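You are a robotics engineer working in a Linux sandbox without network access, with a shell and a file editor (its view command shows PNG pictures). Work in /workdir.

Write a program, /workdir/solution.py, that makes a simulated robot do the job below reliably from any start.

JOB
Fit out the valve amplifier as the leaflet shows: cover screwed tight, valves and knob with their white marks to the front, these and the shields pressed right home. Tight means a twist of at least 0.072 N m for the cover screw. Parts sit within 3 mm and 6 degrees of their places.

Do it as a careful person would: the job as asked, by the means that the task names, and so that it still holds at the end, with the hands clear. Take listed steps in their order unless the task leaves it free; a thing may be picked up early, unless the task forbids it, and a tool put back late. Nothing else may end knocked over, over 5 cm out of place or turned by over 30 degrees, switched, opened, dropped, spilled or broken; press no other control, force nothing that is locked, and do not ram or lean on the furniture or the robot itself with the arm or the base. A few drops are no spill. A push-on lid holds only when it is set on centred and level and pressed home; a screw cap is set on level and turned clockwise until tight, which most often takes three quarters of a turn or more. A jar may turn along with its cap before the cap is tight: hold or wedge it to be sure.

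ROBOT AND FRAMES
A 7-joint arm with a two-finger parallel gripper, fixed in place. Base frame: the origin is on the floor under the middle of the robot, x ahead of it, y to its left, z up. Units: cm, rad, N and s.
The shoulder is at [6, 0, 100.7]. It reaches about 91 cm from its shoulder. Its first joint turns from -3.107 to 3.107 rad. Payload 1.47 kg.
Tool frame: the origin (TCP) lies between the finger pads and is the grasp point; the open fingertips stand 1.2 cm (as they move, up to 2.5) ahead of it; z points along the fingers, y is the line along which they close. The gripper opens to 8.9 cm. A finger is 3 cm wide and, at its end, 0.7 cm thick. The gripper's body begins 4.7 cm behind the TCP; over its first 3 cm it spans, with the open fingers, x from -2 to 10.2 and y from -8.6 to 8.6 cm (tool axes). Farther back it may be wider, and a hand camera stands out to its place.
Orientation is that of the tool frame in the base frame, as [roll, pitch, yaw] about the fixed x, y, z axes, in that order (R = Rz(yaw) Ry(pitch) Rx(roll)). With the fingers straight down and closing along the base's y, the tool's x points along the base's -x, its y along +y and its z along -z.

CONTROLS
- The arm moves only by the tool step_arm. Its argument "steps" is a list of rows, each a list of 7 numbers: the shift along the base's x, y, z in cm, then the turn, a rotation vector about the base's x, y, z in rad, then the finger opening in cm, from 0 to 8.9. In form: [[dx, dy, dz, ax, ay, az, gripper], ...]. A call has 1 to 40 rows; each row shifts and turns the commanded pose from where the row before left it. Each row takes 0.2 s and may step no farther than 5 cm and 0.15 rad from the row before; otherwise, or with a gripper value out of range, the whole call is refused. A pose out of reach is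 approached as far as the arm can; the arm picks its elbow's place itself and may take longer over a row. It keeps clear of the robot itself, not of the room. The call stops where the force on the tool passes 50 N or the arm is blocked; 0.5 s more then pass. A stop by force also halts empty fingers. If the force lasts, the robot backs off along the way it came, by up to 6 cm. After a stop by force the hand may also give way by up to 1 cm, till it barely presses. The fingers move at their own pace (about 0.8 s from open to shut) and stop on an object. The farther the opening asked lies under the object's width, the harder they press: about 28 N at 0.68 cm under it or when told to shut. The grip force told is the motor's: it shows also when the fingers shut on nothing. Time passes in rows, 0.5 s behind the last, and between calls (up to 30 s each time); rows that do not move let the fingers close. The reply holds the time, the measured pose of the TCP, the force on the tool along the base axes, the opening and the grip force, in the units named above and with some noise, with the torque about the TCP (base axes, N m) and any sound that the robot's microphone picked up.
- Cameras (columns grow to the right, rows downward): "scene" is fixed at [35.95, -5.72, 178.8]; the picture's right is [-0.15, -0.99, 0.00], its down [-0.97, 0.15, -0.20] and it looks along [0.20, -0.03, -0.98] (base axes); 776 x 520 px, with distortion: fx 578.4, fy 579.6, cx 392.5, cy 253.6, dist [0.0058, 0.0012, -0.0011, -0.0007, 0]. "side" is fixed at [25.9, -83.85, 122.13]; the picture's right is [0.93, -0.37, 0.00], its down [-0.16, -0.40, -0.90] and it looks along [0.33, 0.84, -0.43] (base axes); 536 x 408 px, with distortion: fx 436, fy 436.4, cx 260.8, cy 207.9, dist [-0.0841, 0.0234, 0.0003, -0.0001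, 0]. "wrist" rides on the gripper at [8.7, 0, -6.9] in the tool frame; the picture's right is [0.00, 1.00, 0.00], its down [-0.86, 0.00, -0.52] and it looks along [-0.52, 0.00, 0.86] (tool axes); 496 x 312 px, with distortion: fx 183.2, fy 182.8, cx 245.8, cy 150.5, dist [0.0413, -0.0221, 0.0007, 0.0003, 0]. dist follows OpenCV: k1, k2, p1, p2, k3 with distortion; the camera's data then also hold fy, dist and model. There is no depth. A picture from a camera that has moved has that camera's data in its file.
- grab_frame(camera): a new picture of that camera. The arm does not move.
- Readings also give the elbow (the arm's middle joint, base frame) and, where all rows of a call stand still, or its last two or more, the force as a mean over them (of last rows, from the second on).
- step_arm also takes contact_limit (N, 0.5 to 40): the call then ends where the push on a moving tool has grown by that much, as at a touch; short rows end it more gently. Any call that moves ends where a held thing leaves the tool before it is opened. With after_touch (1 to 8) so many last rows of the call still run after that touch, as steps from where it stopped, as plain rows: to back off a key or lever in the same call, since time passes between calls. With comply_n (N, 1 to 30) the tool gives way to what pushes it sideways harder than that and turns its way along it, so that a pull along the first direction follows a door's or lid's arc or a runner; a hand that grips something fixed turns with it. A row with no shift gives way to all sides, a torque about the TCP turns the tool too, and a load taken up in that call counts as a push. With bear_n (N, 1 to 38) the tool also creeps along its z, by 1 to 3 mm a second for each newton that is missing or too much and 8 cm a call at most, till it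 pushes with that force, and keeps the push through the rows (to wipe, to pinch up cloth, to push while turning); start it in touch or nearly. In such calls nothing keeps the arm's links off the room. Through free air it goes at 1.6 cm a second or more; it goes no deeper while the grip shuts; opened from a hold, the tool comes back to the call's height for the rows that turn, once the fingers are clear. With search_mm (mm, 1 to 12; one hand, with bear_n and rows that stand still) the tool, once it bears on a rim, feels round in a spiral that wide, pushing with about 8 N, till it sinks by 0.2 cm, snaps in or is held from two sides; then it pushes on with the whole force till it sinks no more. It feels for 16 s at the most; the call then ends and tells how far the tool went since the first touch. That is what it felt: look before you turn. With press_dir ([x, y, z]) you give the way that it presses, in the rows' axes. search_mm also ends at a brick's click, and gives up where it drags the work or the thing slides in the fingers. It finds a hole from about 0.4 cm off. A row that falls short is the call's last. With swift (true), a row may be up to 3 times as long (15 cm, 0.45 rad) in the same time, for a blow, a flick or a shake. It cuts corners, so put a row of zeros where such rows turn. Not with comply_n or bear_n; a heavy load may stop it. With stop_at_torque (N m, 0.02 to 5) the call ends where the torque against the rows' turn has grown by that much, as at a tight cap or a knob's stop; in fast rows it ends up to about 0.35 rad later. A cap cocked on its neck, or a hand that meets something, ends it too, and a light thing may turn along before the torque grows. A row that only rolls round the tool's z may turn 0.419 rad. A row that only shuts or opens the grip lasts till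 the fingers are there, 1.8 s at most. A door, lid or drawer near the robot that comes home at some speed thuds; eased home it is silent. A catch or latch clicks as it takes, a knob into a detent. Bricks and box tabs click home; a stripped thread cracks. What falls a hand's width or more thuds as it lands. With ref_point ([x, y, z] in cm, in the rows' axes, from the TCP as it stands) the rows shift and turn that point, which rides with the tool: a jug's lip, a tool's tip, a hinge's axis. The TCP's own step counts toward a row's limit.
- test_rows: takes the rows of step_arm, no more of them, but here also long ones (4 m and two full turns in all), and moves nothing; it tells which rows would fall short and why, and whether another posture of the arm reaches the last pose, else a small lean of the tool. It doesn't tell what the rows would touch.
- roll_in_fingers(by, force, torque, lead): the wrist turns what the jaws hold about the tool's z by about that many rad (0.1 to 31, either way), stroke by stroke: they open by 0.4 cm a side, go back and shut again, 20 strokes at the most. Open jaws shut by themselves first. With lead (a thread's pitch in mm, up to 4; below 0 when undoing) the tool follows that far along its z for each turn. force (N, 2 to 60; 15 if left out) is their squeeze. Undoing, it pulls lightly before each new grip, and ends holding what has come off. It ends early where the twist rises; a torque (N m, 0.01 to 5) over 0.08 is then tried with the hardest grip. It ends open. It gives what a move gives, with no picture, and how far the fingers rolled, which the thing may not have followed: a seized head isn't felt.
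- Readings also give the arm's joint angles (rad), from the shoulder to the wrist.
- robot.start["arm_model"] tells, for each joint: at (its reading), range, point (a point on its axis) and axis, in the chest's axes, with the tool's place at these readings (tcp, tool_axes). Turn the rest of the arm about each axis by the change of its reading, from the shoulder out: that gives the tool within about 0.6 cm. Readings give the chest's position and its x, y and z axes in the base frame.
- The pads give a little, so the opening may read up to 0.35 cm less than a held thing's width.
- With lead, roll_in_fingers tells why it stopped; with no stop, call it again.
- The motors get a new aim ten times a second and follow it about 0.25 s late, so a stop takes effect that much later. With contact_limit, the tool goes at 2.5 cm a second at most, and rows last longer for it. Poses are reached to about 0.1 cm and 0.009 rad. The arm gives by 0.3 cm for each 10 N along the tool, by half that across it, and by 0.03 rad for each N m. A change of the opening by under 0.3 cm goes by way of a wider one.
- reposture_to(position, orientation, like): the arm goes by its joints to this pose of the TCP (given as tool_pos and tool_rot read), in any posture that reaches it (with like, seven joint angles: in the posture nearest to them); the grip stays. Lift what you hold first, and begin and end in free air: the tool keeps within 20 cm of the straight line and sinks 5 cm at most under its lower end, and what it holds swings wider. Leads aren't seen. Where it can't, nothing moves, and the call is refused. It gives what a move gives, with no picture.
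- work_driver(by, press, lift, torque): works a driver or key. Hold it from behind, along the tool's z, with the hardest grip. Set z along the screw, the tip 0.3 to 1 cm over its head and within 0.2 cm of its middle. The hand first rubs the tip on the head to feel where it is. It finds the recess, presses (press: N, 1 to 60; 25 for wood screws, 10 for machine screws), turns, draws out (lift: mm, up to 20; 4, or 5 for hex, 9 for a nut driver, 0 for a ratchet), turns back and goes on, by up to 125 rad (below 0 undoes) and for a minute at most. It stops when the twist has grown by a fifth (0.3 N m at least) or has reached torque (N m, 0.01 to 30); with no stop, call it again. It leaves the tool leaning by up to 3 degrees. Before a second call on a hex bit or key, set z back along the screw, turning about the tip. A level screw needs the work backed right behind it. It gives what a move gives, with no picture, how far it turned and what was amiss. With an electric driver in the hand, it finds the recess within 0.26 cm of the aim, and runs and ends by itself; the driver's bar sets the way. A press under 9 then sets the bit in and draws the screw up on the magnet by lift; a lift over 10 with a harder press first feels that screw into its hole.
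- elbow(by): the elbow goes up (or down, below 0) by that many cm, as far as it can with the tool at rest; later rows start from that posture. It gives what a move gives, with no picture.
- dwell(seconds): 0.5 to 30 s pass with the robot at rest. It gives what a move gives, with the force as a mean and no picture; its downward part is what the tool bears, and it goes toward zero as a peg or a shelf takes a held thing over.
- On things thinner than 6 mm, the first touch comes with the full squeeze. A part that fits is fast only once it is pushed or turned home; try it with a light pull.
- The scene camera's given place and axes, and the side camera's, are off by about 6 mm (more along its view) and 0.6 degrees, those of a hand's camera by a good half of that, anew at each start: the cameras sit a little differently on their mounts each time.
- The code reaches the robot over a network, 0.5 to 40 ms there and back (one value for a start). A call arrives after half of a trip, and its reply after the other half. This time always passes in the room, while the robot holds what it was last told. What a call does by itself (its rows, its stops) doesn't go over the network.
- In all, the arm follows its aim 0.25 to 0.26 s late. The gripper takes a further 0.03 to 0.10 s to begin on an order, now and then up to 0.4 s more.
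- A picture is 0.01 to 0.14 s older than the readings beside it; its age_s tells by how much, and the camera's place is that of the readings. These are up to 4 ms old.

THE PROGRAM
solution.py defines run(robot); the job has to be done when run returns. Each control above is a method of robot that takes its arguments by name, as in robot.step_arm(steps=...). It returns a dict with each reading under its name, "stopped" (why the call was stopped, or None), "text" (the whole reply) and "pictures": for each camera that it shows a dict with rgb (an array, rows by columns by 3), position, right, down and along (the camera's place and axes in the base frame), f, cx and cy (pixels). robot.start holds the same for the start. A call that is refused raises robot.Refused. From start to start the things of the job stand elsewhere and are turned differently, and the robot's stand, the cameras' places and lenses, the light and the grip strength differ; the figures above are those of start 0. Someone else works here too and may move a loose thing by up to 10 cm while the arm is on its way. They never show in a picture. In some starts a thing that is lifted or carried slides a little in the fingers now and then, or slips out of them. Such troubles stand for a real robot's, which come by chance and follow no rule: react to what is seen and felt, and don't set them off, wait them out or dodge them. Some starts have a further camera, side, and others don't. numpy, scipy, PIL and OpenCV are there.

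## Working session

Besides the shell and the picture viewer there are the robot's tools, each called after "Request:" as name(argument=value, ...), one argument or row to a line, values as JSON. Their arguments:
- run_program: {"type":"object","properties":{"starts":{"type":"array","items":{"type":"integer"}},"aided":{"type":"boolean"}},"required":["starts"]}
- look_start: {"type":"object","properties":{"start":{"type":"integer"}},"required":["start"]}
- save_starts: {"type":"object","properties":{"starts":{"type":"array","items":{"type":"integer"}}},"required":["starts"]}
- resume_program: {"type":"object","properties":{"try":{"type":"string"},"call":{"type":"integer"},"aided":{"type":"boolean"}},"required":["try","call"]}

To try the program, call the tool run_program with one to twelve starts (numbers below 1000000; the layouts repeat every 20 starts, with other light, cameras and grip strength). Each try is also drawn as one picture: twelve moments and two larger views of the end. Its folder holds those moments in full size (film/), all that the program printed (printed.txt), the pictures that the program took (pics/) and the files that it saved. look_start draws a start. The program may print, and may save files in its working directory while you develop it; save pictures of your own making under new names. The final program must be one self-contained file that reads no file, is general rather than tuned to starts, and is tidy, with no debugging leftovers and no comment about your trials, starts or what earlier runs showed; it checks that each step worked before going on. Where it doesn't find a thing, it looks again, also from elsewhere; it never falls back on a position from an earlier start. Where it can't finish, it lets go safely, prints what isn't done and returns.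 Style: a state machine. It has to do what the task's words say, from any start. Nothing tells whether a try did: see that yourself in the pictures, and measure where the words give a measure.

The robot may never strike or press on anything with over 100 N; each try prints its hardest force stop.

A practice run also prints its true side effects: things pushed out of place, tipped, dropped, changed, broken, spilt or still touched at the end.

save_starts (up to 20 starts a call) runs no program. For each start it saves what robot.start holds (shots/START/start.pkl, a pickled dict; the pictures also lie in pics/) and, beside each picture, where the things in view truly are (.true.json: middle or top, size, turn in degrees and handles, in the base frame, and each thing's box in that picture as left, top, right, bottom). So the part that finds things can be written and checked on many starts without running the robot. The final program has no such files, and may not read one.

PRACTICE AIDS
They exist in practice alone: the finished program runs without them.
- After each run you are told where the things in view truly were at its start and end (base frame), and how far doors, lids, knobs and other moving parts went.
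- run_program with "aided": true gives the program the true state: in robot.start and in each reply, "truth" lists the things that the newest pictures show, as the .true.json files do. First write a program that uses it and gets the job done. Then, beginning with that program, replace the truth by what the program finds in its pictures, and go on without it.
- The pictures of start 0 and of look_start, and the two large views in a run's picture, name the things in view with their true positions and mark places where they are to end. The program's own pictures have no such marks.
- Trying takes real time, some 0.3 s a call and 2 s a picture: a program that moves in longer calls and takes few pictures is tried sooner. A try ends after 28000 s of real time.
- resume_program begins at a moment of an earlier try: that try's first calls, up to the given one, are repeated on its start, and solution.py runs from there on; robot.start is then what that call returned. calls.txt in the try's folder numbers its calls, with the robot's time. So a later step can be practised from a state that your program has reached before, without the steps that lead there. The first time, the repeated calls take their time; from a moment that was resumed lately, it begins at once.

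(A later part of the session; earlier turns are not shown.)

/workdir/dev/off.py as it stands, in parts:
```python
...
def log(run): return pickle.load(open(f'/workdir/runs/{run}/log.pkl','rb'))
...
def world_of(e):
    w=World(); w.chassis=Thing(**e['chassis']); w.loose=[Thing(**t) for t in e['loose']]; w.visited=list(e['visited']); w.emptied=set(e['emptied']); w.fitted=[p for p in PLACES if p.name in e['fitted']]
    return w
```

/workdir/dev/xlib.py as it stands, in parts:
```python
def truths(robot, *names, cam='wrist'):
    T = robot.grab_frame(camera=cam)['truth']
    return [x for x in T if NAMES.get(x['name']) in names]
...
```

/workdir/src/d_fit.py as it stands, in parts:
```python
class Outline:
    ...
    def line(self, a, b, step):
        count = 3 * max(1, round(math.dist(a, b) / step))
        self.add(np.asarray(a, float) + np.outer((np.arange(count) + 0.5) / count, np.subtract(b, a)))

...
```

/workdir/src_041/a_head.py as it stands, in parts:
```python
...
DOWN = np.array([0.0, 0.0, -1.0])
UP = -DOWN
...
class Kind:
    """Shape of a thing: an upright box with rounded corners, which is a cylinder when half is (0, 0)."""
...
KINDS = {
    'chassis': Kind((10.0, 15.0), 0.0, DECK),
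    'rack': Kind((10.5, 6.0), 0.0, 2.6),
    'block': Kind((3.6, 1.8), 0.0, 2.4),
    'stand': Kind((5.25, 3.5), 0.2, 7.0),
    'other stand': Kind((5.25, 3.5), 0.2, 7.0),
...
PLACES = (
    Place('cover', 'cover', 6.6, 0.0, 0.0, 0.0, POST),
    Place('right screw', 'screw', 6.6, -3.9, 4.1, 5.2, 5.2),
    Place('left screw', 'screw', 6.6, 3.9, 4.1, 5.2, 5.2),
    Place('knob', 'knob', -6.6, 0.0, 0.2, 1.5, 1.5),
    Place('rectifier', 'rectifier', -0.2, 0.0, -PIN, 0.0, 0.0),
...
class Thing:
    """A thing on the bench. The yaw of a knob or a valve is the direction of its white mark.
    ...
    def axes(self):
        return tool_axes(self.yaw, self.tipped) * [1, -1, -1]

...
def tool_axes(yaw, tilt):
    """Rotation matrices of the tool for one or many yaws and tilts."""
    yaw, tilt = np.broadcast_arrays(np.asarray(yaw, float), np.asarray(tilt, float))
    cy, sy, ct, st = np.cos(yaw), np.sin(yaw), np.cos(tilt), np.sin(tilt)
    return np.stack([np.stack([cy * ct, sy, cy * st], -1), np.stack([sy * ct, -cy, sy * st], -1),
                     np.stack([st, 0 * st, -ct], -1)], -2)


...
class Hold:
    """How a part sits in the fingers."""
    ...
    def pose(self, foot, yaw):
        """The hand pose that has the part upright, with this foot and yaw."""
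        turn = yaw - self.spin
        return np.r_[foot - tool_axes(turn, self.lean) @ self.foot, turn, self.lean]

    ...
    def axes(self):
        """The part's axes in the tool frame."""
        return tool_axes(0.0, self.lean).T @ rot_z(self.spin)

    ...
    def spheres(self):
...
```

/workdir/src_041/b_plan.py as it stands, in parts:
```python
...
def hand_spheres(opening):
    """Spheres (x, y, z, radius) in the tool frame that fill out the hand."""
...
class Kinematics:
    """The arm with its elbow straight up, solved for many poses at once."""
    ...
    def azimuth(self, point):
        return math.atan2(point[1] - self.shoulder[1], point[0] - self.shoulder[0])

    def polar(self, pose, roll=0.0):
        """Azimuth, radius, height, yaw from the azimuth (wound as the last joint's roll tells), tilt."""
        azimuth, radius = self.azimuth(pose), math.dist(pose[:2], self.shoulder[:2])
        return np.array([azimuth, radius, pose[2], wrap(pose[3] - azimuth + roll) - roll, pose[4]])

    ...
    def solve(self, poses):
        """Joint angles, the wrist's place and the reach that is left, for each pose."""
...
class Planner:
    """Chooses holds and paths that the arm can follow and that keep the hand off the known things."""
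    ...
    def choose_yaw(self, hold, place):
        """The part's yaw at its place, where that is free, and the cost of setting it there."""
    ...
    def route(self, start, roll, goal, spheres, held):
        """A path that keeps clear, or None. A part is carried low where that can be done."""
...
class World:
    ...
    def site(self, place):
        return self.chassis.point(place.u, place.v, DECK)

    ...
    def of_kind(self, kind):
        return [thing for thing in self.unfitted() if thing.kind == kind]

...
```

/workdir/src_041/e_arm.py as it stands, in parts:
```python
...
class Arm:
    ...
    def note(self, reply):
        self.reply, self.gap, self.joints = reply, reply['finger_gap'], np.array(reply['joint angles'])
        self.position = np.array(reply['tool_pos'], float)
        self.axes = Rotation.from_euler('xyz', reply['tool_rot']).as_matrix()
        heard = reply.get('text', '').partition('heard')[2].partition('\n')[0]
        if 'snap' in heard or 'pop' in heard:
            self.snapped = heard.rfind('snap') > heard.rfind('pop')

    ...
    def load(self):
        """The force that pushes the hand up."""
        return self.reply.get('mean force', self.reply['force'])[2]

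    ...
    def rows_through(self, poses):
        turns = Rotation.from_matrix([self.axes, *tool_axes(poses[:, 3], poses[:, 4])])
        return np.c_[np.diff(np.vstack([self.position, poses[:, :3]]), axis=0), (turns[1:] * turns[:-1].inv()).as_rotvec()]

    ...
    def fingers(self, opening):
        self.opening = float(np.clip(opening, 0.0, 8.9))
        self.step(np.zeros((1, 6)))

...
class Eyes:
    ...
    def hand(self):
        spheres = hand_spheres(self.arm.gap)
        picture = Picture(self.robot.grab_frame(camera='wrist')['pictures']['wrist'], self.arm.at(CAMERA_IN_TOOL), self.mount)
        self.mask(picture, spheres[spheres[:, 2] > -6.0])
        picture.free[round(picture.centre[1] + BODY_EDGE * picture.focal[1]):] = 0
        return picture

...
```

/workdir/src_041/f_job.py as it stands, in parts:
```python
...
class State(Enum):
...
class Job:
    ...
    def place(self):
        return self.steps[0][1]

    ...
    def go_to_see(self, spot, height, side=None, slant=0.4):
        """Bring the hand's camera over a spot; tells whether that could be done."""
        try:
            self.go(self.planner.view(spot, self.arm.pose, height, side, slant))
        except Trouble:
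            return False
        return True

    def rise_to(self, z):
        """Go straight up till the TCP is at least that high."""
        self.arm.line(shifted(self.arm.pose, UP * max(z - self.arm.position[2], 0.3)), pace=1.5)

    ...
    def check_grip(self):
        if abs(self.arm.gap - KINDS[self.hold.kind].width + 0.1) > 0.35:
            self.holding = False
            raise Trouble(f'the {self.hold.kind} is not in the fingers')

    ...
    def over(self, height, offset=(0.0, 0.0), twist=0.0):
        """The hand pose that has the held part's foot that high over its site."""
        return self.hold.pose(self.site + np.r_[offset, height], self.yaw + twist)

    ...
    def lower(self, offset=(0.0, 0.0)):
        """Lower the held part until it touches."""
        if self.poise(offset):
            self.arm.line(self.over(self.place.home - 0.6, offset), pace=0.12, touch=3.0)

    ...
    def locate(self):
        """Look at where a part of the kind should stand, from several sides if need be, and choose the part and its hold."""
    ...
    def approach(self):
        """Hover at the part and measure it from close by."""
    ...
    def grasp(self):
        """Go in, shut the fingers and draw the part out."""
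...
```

```bash
cd /workdir && ls runs/041_start216 runs/041_start216/pics runs/041_start216/film && cat runs/041_start216/calls.txt | cut -c1-170 | sed -n 1,70p
```

```text
runs/041_start216:
calls.txt
film
film.png
pics
printed.txt
solution.py

runs/041_start216/film:
00_0s.png
01_14s.png
02_41s.png
03_53s.png
04_64s.png
05_80s.png
06_93s.png
07_111s.png
08_125s.png
09_134s.png
10_162s.png
11_181s.png

runs/041_start216/pics:
000_scene.json
000_scene.png
000_side.json
000_side.png
000_wrist.json
000_wrist.png
003_scene.json
003_scene.png
006_wrist.json
006_wrist.png
008_wrist.json
008_wrist.png
011_wrist.json
011_wrist.png
014_wrist.json
014_wrist.png
016_wrist.json
016_wrist.png
027_wrist.json
027_wrist.png
030_wrist.json
030_wrist.png
036_wrist.json
036_wrist.png
047_scene.json
047_scene.png
051_wrist.json
051_wrist.png
055_wrist.json
055_wrist.png
058_wrist.json
058_wrist.png
062_wrist.json
062_wrist.png
066_wrist.json
066_wrist.png
070_wrist.json
070_wrist.png
074_wrist.json
074_wrist.png
077_wrist.json
077_wrist.png
086_scene.json
086_scene.png
090_wrist.json
090_wrist.png
094_wrist.json
094_wrist.png
097_wrist.json
097_wrist.png
101_wrist.json
101_wrist.png
104_wrist.json
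104_wrist.png
107_wrist.json
107_wrist.png
111_wrist.json
111_wrist.png
115_wrist.json
115_wrist.png
1 3.1 s step_arm
2 4.8 s reposture_to
3 4.8 s grab_frame
4 14.3 s step_arm
5 14.3 s grab_frame
6 18.0 s step_arm
7 18.0 s grab_frame
8 21.6 s step_arm
9 21.6 s grab_frame
10 33.8 s step_arm
11 33.8 s grab_frame
12 37.0 s step_arm
13 37.0 s grab_frame
14 37.9 s step_arm
15 41.4 s step_arm
16 42.1 s step_arm
17 43.2 s step_arm
18 44.1 s step_arm
19 47.6 s step_arm
20 49.3 s step_arm
21 50.6 s step_arm
22 50.6 s grab_frame
23 53.3 s step_arm
24 53.3 s grab_frame
25 54.1 s step_arm
26 57.6 s step_arm
27 58.3 s step_arm
28 59.4 s step_arm
29 59.4 s grab_frame
30 61.3 s step_arm
31 64.0 s step_arm
32 64.9 s step_arm
33 66.5 s step_arm
34 67.5 s reposture_to
35 68.6 s step_arm
36 69.3 s step_arm
37 73.0 s step_arm
38 73.1 s grab_frame
39 79.9 s step_arm
40 82.4 s step_arm
41 82.4 s grab_frame
42 84.7 s step_arm
43 86.6 s step_arm
44 86.6 s grab_frame
45 88.8 s step_arm
46 91.0 s step_arm
47 91.0 s grab_frame
48 93.0 s step_arm
49 96.4 s step_arm
50 96.4 s grab_frame
51 98.5 s step_arm
52 100.1 s step_arm
53 100.1 s grab_frame
54 102.1 s step_arm
55 105.2 s step_arm
56 105.2 s grab_frame
57 107.4 s step_arm
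58 111.2 s step_arm
59 111.2 s grab_frame
60 113.4 s step_arm
61 115.2 s step_arm
62 115.2 s grab_frame
63 117.4 s step_arm
64 118.1 s step_arm
65 118.8 s step_arm
66 119.5 s step_arm
67 125.5 s step_arm
68 126.9 s reposture_to
69 126.9 s grab_frame
70 133.7 s step_arm
```

View /workdir/runs/041_start216/film.png

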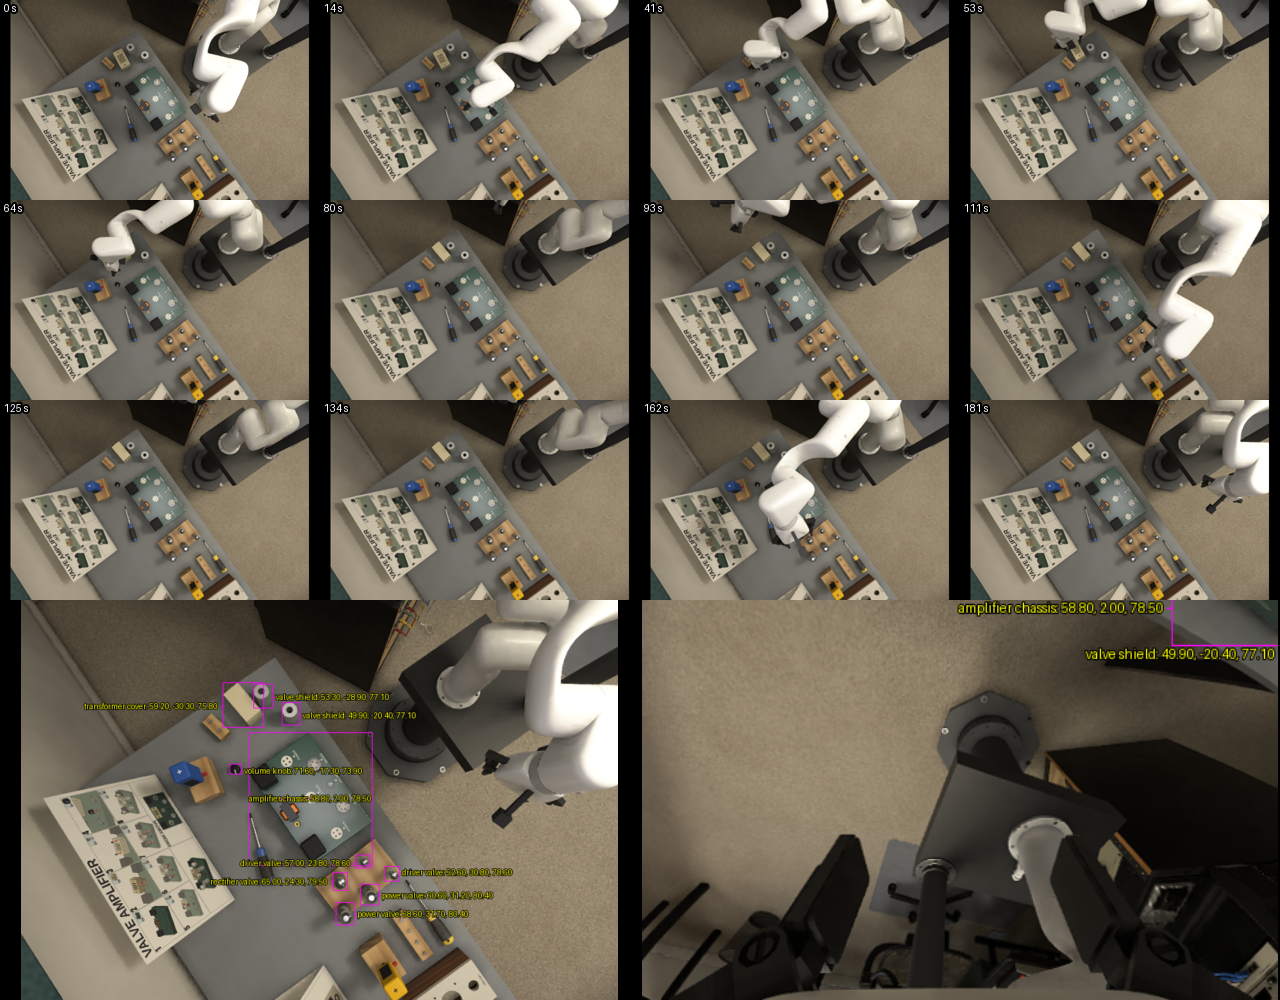

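```bash
cd /workdir && for d in runs/0[2-4]*; do f=$d/trace.txt; [ -f $f ] || f=$d/printed.txt; [ -f $f ] || continue; s=$(grep -a "is not in the fingers" $f | grep -av '^ ' | tr '\n' '|' | sed 's/is not in the fingers//g'); e=$(grep -ac "fitted out" $f); [ -n "$s" ] && echo "$d ok=$e $s"; done; ls runs | cut -c1-3 | uniq -c | tail -16 | tr '\n' ' '
```

```text
runs/025_start5 ok=0 carry: the knob |
runs/035_start3 ok=0 recover: the cover |recover: the shield |
runs/035_start8 ok=0 grasp: the knob |
runs/036_start12 ok=0 recover: the cover |recover: the knob |
runs/036_start7 ok=0 recover: the shield |
runs/038_start100 ok=0 recover: the cover |recover: the screw |
runs/038_start108 ok=1 recover: the cover |
runs/038_start3 ok=1 recover: the shield |
runs/039_start140 ok=1 grasp: the knob |
runs/039_start150 ok=1 recover: the shield |
runs/041_start212 ok=0 recover: the knob |
runs/041_start215 ok=1 grasp: the cover |
runs/041_start216 ok=0 grasp: the cover |recover: the cover |
runs/041_start218 ok=0 recover: the screw |
runs/041_start222 ok=1 recover: the shield |
      1 026       1 027       1 028       1 029       1 030       1 031       6 032       4 033       8 034       8 035      12 036       1 037      12 038      12 039       6 040      12 041 
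```

View /workdir/runs/041_start216/pics/051_wrist.png

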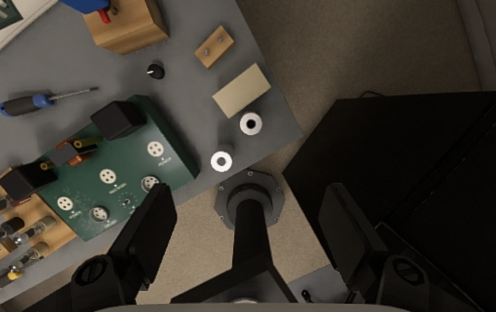

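```bash
cd /workdir && sed -n 1,60p dev/sim.py && python3 - <<'EOF'
import pickle
S=pickle.load(open('dev/fallen.pkl','rb'))
for run,e in S[:40:2]: print(run,e['state'],{k:v for k,v in e['fallen'].items() if k!='box'})
st=pickle.load(open('runs/039_start140/log.pkl','rb'))['start']; print(st['arm_model']['range'])
EOF
```

```text
# planning-only simulation of the whole job on shifted layouts
exec(open('dev/off.py').read())
import copy, time, collections
W=pickle.load(open('dev/worlds.pkl','rb'))
class Ref(Exception): pass
class SimRobot:
    Refused=Ref
    def __init__(s,start): s.start=start
class SimArm(Arm):
    def __init__(s,start,kin):
        s.note(start); s.opening=8.9; s.snapped=False; s.kin=kin; s.reply=dict(stopped=None,text='',force=[0,0,0]); s.rows=0; s.notes=[]
    def step(s,rows,**o):
        P=[]
        for r in rows:
            s.position=s.position+r[:3]; s.axes=Rotation.from_rotvec(r[3:6]).as_matrix()@s.axes; s.rows+=1; P.append(s.pose)
            j=s.kin.solve(s.pose[None])[0][0]; j[6]=s.joints[6]+wrap(j[6]-s.joints[6]); s.joints=j
        j,_,spare=s.kin.solve(np.array(P)); st=s.kin.strain(j,spare)
        if st.max()>1.25 or abs(s.joints[6])>3.05: s.notes.append(f'strain {st.max():.2f} {j[np.argmax(st)][3:].round(2)} sp {spare[np.argmax(st)]:.1f} in {s.job.state}')
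        w=s.job.hold and KINDS[s.job.hold.kind].width
        s.gap=w-0.1 if w and w-1.01<=s.opening<w else s.opening
        return True
    def reposture(s,j): pass
    def align(s,pose,point,tolerance=0): s.line(pose)
class SimEyes:
    def __init__(s,w): s.world=w; s.mount=0
    def hand(s): return None
    fixed=lambda s,c:None
    def mask(s,*a): pass
    def correct(s,*a): pass
    def take_stock(s,p,centre,half,kinds=None): return [t for t in s.world.loose if np.abs(t.foot-centre)[:2].max()<half and (kinds is None or t.kind in kinds)]
    def part(s,p,t,shift): return replace(t,score=0.8),True
    def held(s,*a): return None
    def refind_chassis(s,p): return None
    def fit_chassis(s,p,g): return replace(g,score=0)
class SimJob(Job):
    def seat(s):
        s.arm.line(s.over(s.place.home)); s.arm.snapped=True; return State.RELEASE
    set_down=feel_in=press_in=seat
    def drive(s):
        s.arm.line(s.over(s.place.home)); s.arm.line(s.over(s.place.clear+0.6)); return s.step_done()
    def survey(s):
        s.park(); s.surveys+=1; return State.NEXT if s.calibrated else State.CALIBRATE
    def sweep(s): return State.NEXT
    def lower(s,offset=(0,0)): s.arm.line(s.over(s.place.home))
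for _s in State:
    if _s is not State.DONE:
        def mk(n,f):
            def g(s): s.state=n+' '+(s.place.name if s.steps else ''); return f(s)
            return g
        setattr(SimJob,_s.name.lower(),mk(_s.name.lower(),getattr(SimJob,_s.name.lower())))
def simulate(lay,shift,turn,rng):
    global find_chassis,calibrate
    start=pickle.load(open(f'shots/{lay}/start.pkl','rb')); run,_,states=W[lay]; e=states['cover']; w=world_of(e)
    c=w.chassis.foot.copy()
    for t in [w.chassis]+w.loose:
        t.foot=c+rot_z(turn)@(t.foot-c)+np.r_[shift,0]; t.yaw+=turn; t.score=0.8
    for t in w.loose: t.foot=t.foot+np.r_[rng.normal(0,0.3,2),0]; t.yaw+=rng.normal(0,0.05)
    job=SimJob(SimRobot(start)); job.world=job.planner.world=w; job.arm=SimArm(start,job.kin); job.arm.job=job; job.eyes=SimEyes(w)
    find_chassis=lambda *a: w.chassis; calibrate=lambda p,ch,m:(m,ch,0)
    import io,contextlib
040_start160 far {'name': 'cover screw', 'centre': [64.2, -29.3, 73.3], 'size': [0.9, 0.9, 2.0], 'yaw': 126.0, 'tilt': 81, 'foot_top_z': [72.6, 74.1]}
040_start160 far {'name': 'cover screw', 'centre': [64.2, -29.3, 73.3], 'size': [0.9, 0.9, 2.0], 'yaw': 126.0, 'tilt': 81, 'foot_top_z': [72.6, 74.1]}
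040_start160 far {'name': 'volume knob', 'centre': [51.5, -18.8, 79.7], 'size': [2.8, 2.8, 1.8], 'yaw': -65.0, 'tilt': 0, 'foot_top_z': [78.8, 80.6]}
040_start160 far {'name': 'valve shield', 'centre': [51.7, -29.4, 75.1], 'size': [4.2, 4.2, 8.1], 'yaw': -88.0, 'tilt': 90, 'foot_top_z': [72.9, 77.3]}
040_start162 far {'name': 'cover screw', 'centre': [74.1, -21.4, 76.4], 'size': [0.9, 0.9, 2.0], 'yaw': -154.0, 'tilt': 0, 'foot_top_z': [75.4, 77.4]}
040_start162 far {'name': 'volume knob', 'centre': [81.1, -5.5, 73.9], 'size': [2.8, 2.8, 1.8], 'yaw': -11.0, 'tilt': 0, 'foot_top_z': [73.0, 74.8]}
040_start162 far {'name': 'valve shield', 'centre': [34.9, -36.2, 2.1], 'size': [4.2, 4.2, 8.1], 'yaw': 127.0, 'tilt': 90, 'foot_top_z': [-0.9, 5.1]}
040_start162 far {'name': 'valve shield', 'centre': [56.3, -14.1, 77.1], 'size': [4.2, 4.2, 8.1], 'yaw': 54.0, 'tilt': 0, 'foot_top_z': [73.0, 81.1]}
040_start163 far {'name': 'cover screw', 'centre': [60.7, -23.2, 73.3], 'size': [0.9, 0.9, 2.0], 'yaw': 60.0, 'tilt': 81, 'foot_top_z': [72.6, 74.0]}
040_start163 far {'name': 'cover screw', 'centre': [57.4, -23.0, 74.0], 'size': [0.9, 0.9, 2.0], 'yaw': -150.0, 'tilt': 0, 'foot_top_z': [73.0, 75.0]}
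040_start163 far {'name': 'volume knob', 'centre': [59.4, -22.2, 73.9], 'size': [2.8, 2.8, 1.8], 'yaw': -78.0, 'tilt': 0, 'foot_top_z': [73.0, 74.8]}
040_start163 far {'name': 'valve shield', 'centre': [47.4, -36.9, 77.1], 'size': [4.2, 4.2, 8.1], 'yaw': -174.0, 'tilt': 0, 'foot_top_z': [73.0, 81.1]}
040_start163 far {'name': 'valve shield', 'centre': [51.7, -18.0, 80.8], 'size': [4.2, 4.2, 8.1], 'yaw': -177.0, 'tilt': 89, 'foot_top_z': [78.2, 83.5]}
040_start165 far {'name': 'cover screw', 'centre': [66.1, -21.1, 73.3], 'size': [0.9, 0.9, 2.0], 'yaw': 44.0, 'tilt': 81, 'foot_top_z': [72.6, 74.0]}
040_start165 far {'name': 'cover screw', 'centre': [61.1, -30.1, 73.3], 'size': [0.9, 0.9, 2.0], 'yaw': 176.0, 'tilt': 81, 'foot_top_z': [72.6, 74.0]}
040_start165 far {'name': 'volume knob', 'centre': [70.9, -11.9, 74.3], 'size': [2.8, 2.8, 1.8], 'yaw': -85.0, 'tilt': 86, 'foot_top_z': [72.5, 76.2]}
040_start165 far {'name': 'valve shield', 'centre': [48.2, -27.3, 77.1], 'size': [4.2, 4.2, 8.1], 'yaw': -153.0, 'tilt': 0, 'foot_top_z': [73.0, 81.1]}
040_start167 far {'name': 'cover screw', 'centre': [70.2, -18.0, 73.3], 'size': [0.9, 0.9, 2.0], 'yaw': 153.0, 'tilt': 81, 'foot_top_z': [72.6, 74.1]}
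040_start167 far {'name': 'cover screw', 'centre': [69.5, -34.1, 73.3], 'size': [0.9, 0.9, 2.0], 'yaw': 161.0, 'tilt': 81, 'foot_top_z': [72.6, 74.1]}
040_start167 far {'name': 'volume knob', 'centre': [71.6, -22.8, 73.9], 'size': [2.8, 2.8, 1.8], 'yaw': -57.0, 'tilt': 180, 'foot_top_z': [73.0, 74.8]}
[[-3.05433, 3.05433], [-2.02458, 2.05949], [-3.05433, 3.05433], [-0.05236, 3.15905], [-3.05433, 3.05433], [-1.65806, 3.10669], [-3.05433, 3.05433]]
```

```bash
cd /workdir && cat > dev/t12.py <<'EOF'
exec(open('dev/off.py').read())
W=pickle.load(open('dev/worlds.pkl','rb'))
for lay in sorted(W):
    start=pickle.load(open(f'shots/{lay}/start.pkl','rb')); run,_,states=W[lay]; kin=Kinematics(start)
    out=[]
    for name in ('right screw','left screw'):
        if name not in states: continue
        w=world_of(states[name]); pl=Planner(kin,w); place=[p for p in PLACES if p.name==name][0]
        for lean in (81,):
            lean=math.radians(lean); head=np.array([-1.1,0,2.13])
            hold=Hold('screw',head+tool_axes(0.0,lean).T@DOWN*1.8,lean,math.pi)
            yaw,c=pl.choose_yaw(hold,place); pose=hold.pose(w.site(place)+UP*place.home,yaw)
            j=kin.solve(pose[None])[0][0]
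            out.append(f'{c:6.2f} yaw {math.degrees(kin.polar(pose)[3]):5.0f} r {kin.polar(pose)[1]:.0f} j {j[3:]}')
    print(lay,' | '.join(out))
EOF
python3 dev/t12.py
```

```text
0   2.73 yaw    59 r 55 j [ 2.07  1.59  1.38 -2.63]
1   4.15 yaw    65 r 44 j [ 2.34  1.39  1.47 -2.75] |   2.85 yaw  -129 r 46 j [ 1.06 -0.7   2.23  2.57]
2   4.16 yaw    59 r 63 j [ 1.75  1.62  1.33 -2.49] |   3.29 yaw   -56 r 64 j [ 1.77 -1.68  1.29  2.5 ]
3   3.06 yaw    69 r 54 j [ 1.93  1.41  1.49 -2.57] |   3.48 yaw   -63 r 53 j [ 2.06 -1.52  1.42  2.63]
4   3.00 yaw    73 r 60 j [ 1.63  1.38  1.52 -2.45] |   4.17 yaw   -58 r 58 j [ 1.96 -1.64  1.35  2.58]
5   3.12 yaw    69 r 54 j [ 1.93  1.41  1.49 -2.57] |   3.41 yaw   -63 r 54 j [ 2.06 -1.52  1.42  2.62]
6   2.35 yaw    68 r 47 j [ 2.2   1.37  1.49 -2.69] |   1.65 yaw  -125 r 46 j [ 1.13 -0.73  2.18  2.56]
7   3.07 yaw    66 r 66 j [ 1.49  1.51  1.41 -2.37] |  25.95 yaw    59 r 64 j [ 1.7   1.62  1.33 -2.46]
8   3.22 yaw    68 r 64 j [ 1.56  1.48  1.44 -2.4 ] |   3.82 yaw   -62 r 63 j [ 1.69 -1.56  1.38  2.46]
9   2.85 yaw    72 r 61 j [ 1.61  1.41  1.5  -2.43] |   4.45 yaw   -59 r 60 j [ 1.9  -1.61  1.35  2.56]
10   3.14 yaw    72 r 65 j [ 1.42  1.41  1.51 -2.35] |   4.18 yaw   -58 r 64 j [ 1.76 -1.64  1.32  2.5 ]
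11   3.12 yaw   -53 r 47 j [ 2.4  -1.65  1.37  2.77] |   2.94 yaw   125 r 49 j [ 0.92  0.79  2.24 -2.47]
12   2.94 yaw    73 r 60 j [ 1.63  1.38  1.52 -2.45] |   4.48 yaw    66 r 59 j [ 1.82  1.49  1.43 -2.52]
13   3.24 yaw    55 r 45 j [ 2.43  1.6   1.39 -2.78] |   3.42 yaw  -124 r 47 j [ 1.1  -0.76  2.18  2.53]
14   2.71 yaw    59 r 55 j [ 2.07  1.59  1.38 -2.63] |   4.05 yaw   -57 r 53 j [ 2.14 -1.62  1.37  2.66]
15   2.97 yaw    55 r 49 j [ 2.33  1.63  1.38 -2.73] |   3.48 yaw  -123 r 50 j [ 0.84 -0.84  2.24  2.42]
16   3.64 yaw    64 r 58 j [ 1.87  1.53  1.41 -2.54] |   3.16 yaw   -67 r 59 j [ 1.78 -1.47  1.45  2.51]
17   3.32 yaw    68 r 64 j [ 1.56  1.48  1.44 -2.41] |   3.73 yaw   -62 r 63 j [ 1.69 -1.56  1.38  2.46]
18   3.54 yaw    64 r 59 j [ 1.86  1.53  1.41 -2.54] |   5.58 yaw    56 r 59 j [ 1.98  1.67  1.33 -2.59]
19   3.53 yaw    64 r 49 j [ 2.2   1.45  1.45 -2.68] |   3.06 yaw   -54 r 49 j [ 2.35 -1.65  1.37  2.75]
```

```bash
cd /workdir && cat dev/mx.sh && cat dev/xlib.py | head -40 && cat > dev/x12.py <<'EOF'
# drop parts on purpose (often tilted) and photograph them from three sides, far and near
def experiment(spy, job):
    arm = job.arm; rng = np.random.default_rng(int(abs(spy.start['pictures']['scene']['position'][0] * 1000)))
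    s = State.SURVEY
    while s is not State.NEXT: s = getattr(job, s.name.lower())()
    seen = []
    def views(spot, height, tag, case):
        out = []
        for side in job.kin.azimuth(spot) + math.pi + np.array([-2.1, 0.0, 2.1]):
            spy.state = tag
            if job.go_to_see(spot, height, side, 0.6):
                job.eyes.hand(); spy.log[-1]['case'] = case; out += truths(spy, kind)
        return out
    for case, step in enumerate([s for s in job.steps if s[0] == 'fit' and s[1].kind in ('cover', 'screw', 'knob', 'shield')]):
        job.steps = [step]; kind = step[1].kind
        try:
            job.locate(); job.approach(); job.grasp()
            job.yaw, _ = job.planner.choose_yaw(job.hold, job.place)
            sp = np.r_[hand_spheres(arm.gap), job.hold.spheres()]
            path = job.planner.route(arm.pose, arm.joints[6], job.over(job.place.clear + 2.0), sp, kind)
            k = min(int(rng.integers(2, 10 if kind == 'cover' else 18)), len(path) - 2)
            rows = arm.rows_through(path)
            if kind in ('cover', 'knob') and rng.random() < 0.8 or kind == 'shield' and rng.random() < 0.4:
                arm.step(rows[:k]); job.rise_to(arm.position[2] + 2.5)
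                axis = arm.axes[:, 0] * rng.choice([-1, 1]) if rng.random() < 0.6 else arm.axes[:, 1] * np.sign(arm.axes[:, 1] @ np.cross(arm.axes[:, 2], arm.axes[:, 0]))
                arm.step([np.r_[0, 0, 0.3, axis * 0.1]] * int(rng.integers(5, 9)))
                arm.fingers(8.9); job.holding = False
                job.rise_to(job.world.bench + 22); p = arm.pose; p[4] = 0; arm.line(p, pace=2)
            else:
                steps = [[*map(float, r), float(arm.opening if i < k else KINDS[kind].width + 0.8)] for i, r in enumerate(rows[:k + 5])]
                arm.note(spy.step_arm(steps=steps)); job.holding = False
            arm.opening = 8.9
            lost = arm.position.copy(); lost[2] = job.world.bench
            job.rise_to(job.world.bench + 20)
            n = len(spy.log); T = views(lost, 27.0, 'far', case)
            T = [x for x in T if all(math.dist(x['centre'][:2], p[:2]) > 0.9 for p in seen + [t.foot for t in job.world.of_kind(kind)])]
            x = min(T, key=lambda x: math.dist(x['centre'][:2], lost[:2]), default=None)
            print(kind, k, lost, x and (x['centre'], x['yaw'], x['tilt']))
            if x and x['centre'][2] > 72:
                c = np.array(x['centre']); seen.append(c)
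                h = {'cover': 5.0, 'shield': 4.0}.get(kind, 1.0); KINDS[f'x{case}'] = Kind((0, 0), {'cover': 5.0, 'shield': 3.0}.get(kind, 1.2), h)
                job.world.loose.append(Thing(f'x{case}', c.copy()))
                views(c, 17.0, 'near', case)
            for e in spy.log[n:]: e['fallen'] = x; e['lost'] = lost; e['kind'] = kind
        except (Trouble, spy.Refused) as t:
            print(kind, 'trouble', t); job.holding = False; arm.opening = 8.9; job.rise_to(job.world.bench + 20)
EOF
dev/mx.sh "VERBOSE=False" dev/x12.py
```

```text
#!/bin/bash
# mx.sh "opts" experiment.py
cd /workdir; (cat src/[a-z]_*.py dev/tail.py; echo "$1"; cat dev/xlib.py $2) > solution.py; python3 -m py_compile solution.py && wc -l solution.py


def truths(robot, *names, cam='wrist'):
    T = robot.grab_frame(camera=cam)['truth']
    return [x for x in T if NAMES.get(x['name']) in names]
def show(T):
    return [(x['name'][-6:], x['centre'], x['yaw'], x['tilt']) for x in T]
def say(arm, tag=''):
    d = arm.reply
    extra = [l for l in d['text'].split('\n') if l.split(':')[0] not in ('t', 'tool_pos', 'tool_rot', 'force', 'mean force', 'moment', 'finger_gap', 'gripper_force', 'joint angles', 'elbow', 'chest position', 'chest axes', "joints allow a turn about the tool's z of")]
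    print(tag, f"t={d['t']} p={d['tool_pos']} F={d.get('mean force', d['force'])} gap={d['finger_gap']}", [e[:60] for e in extra])
2114 solution.py
```

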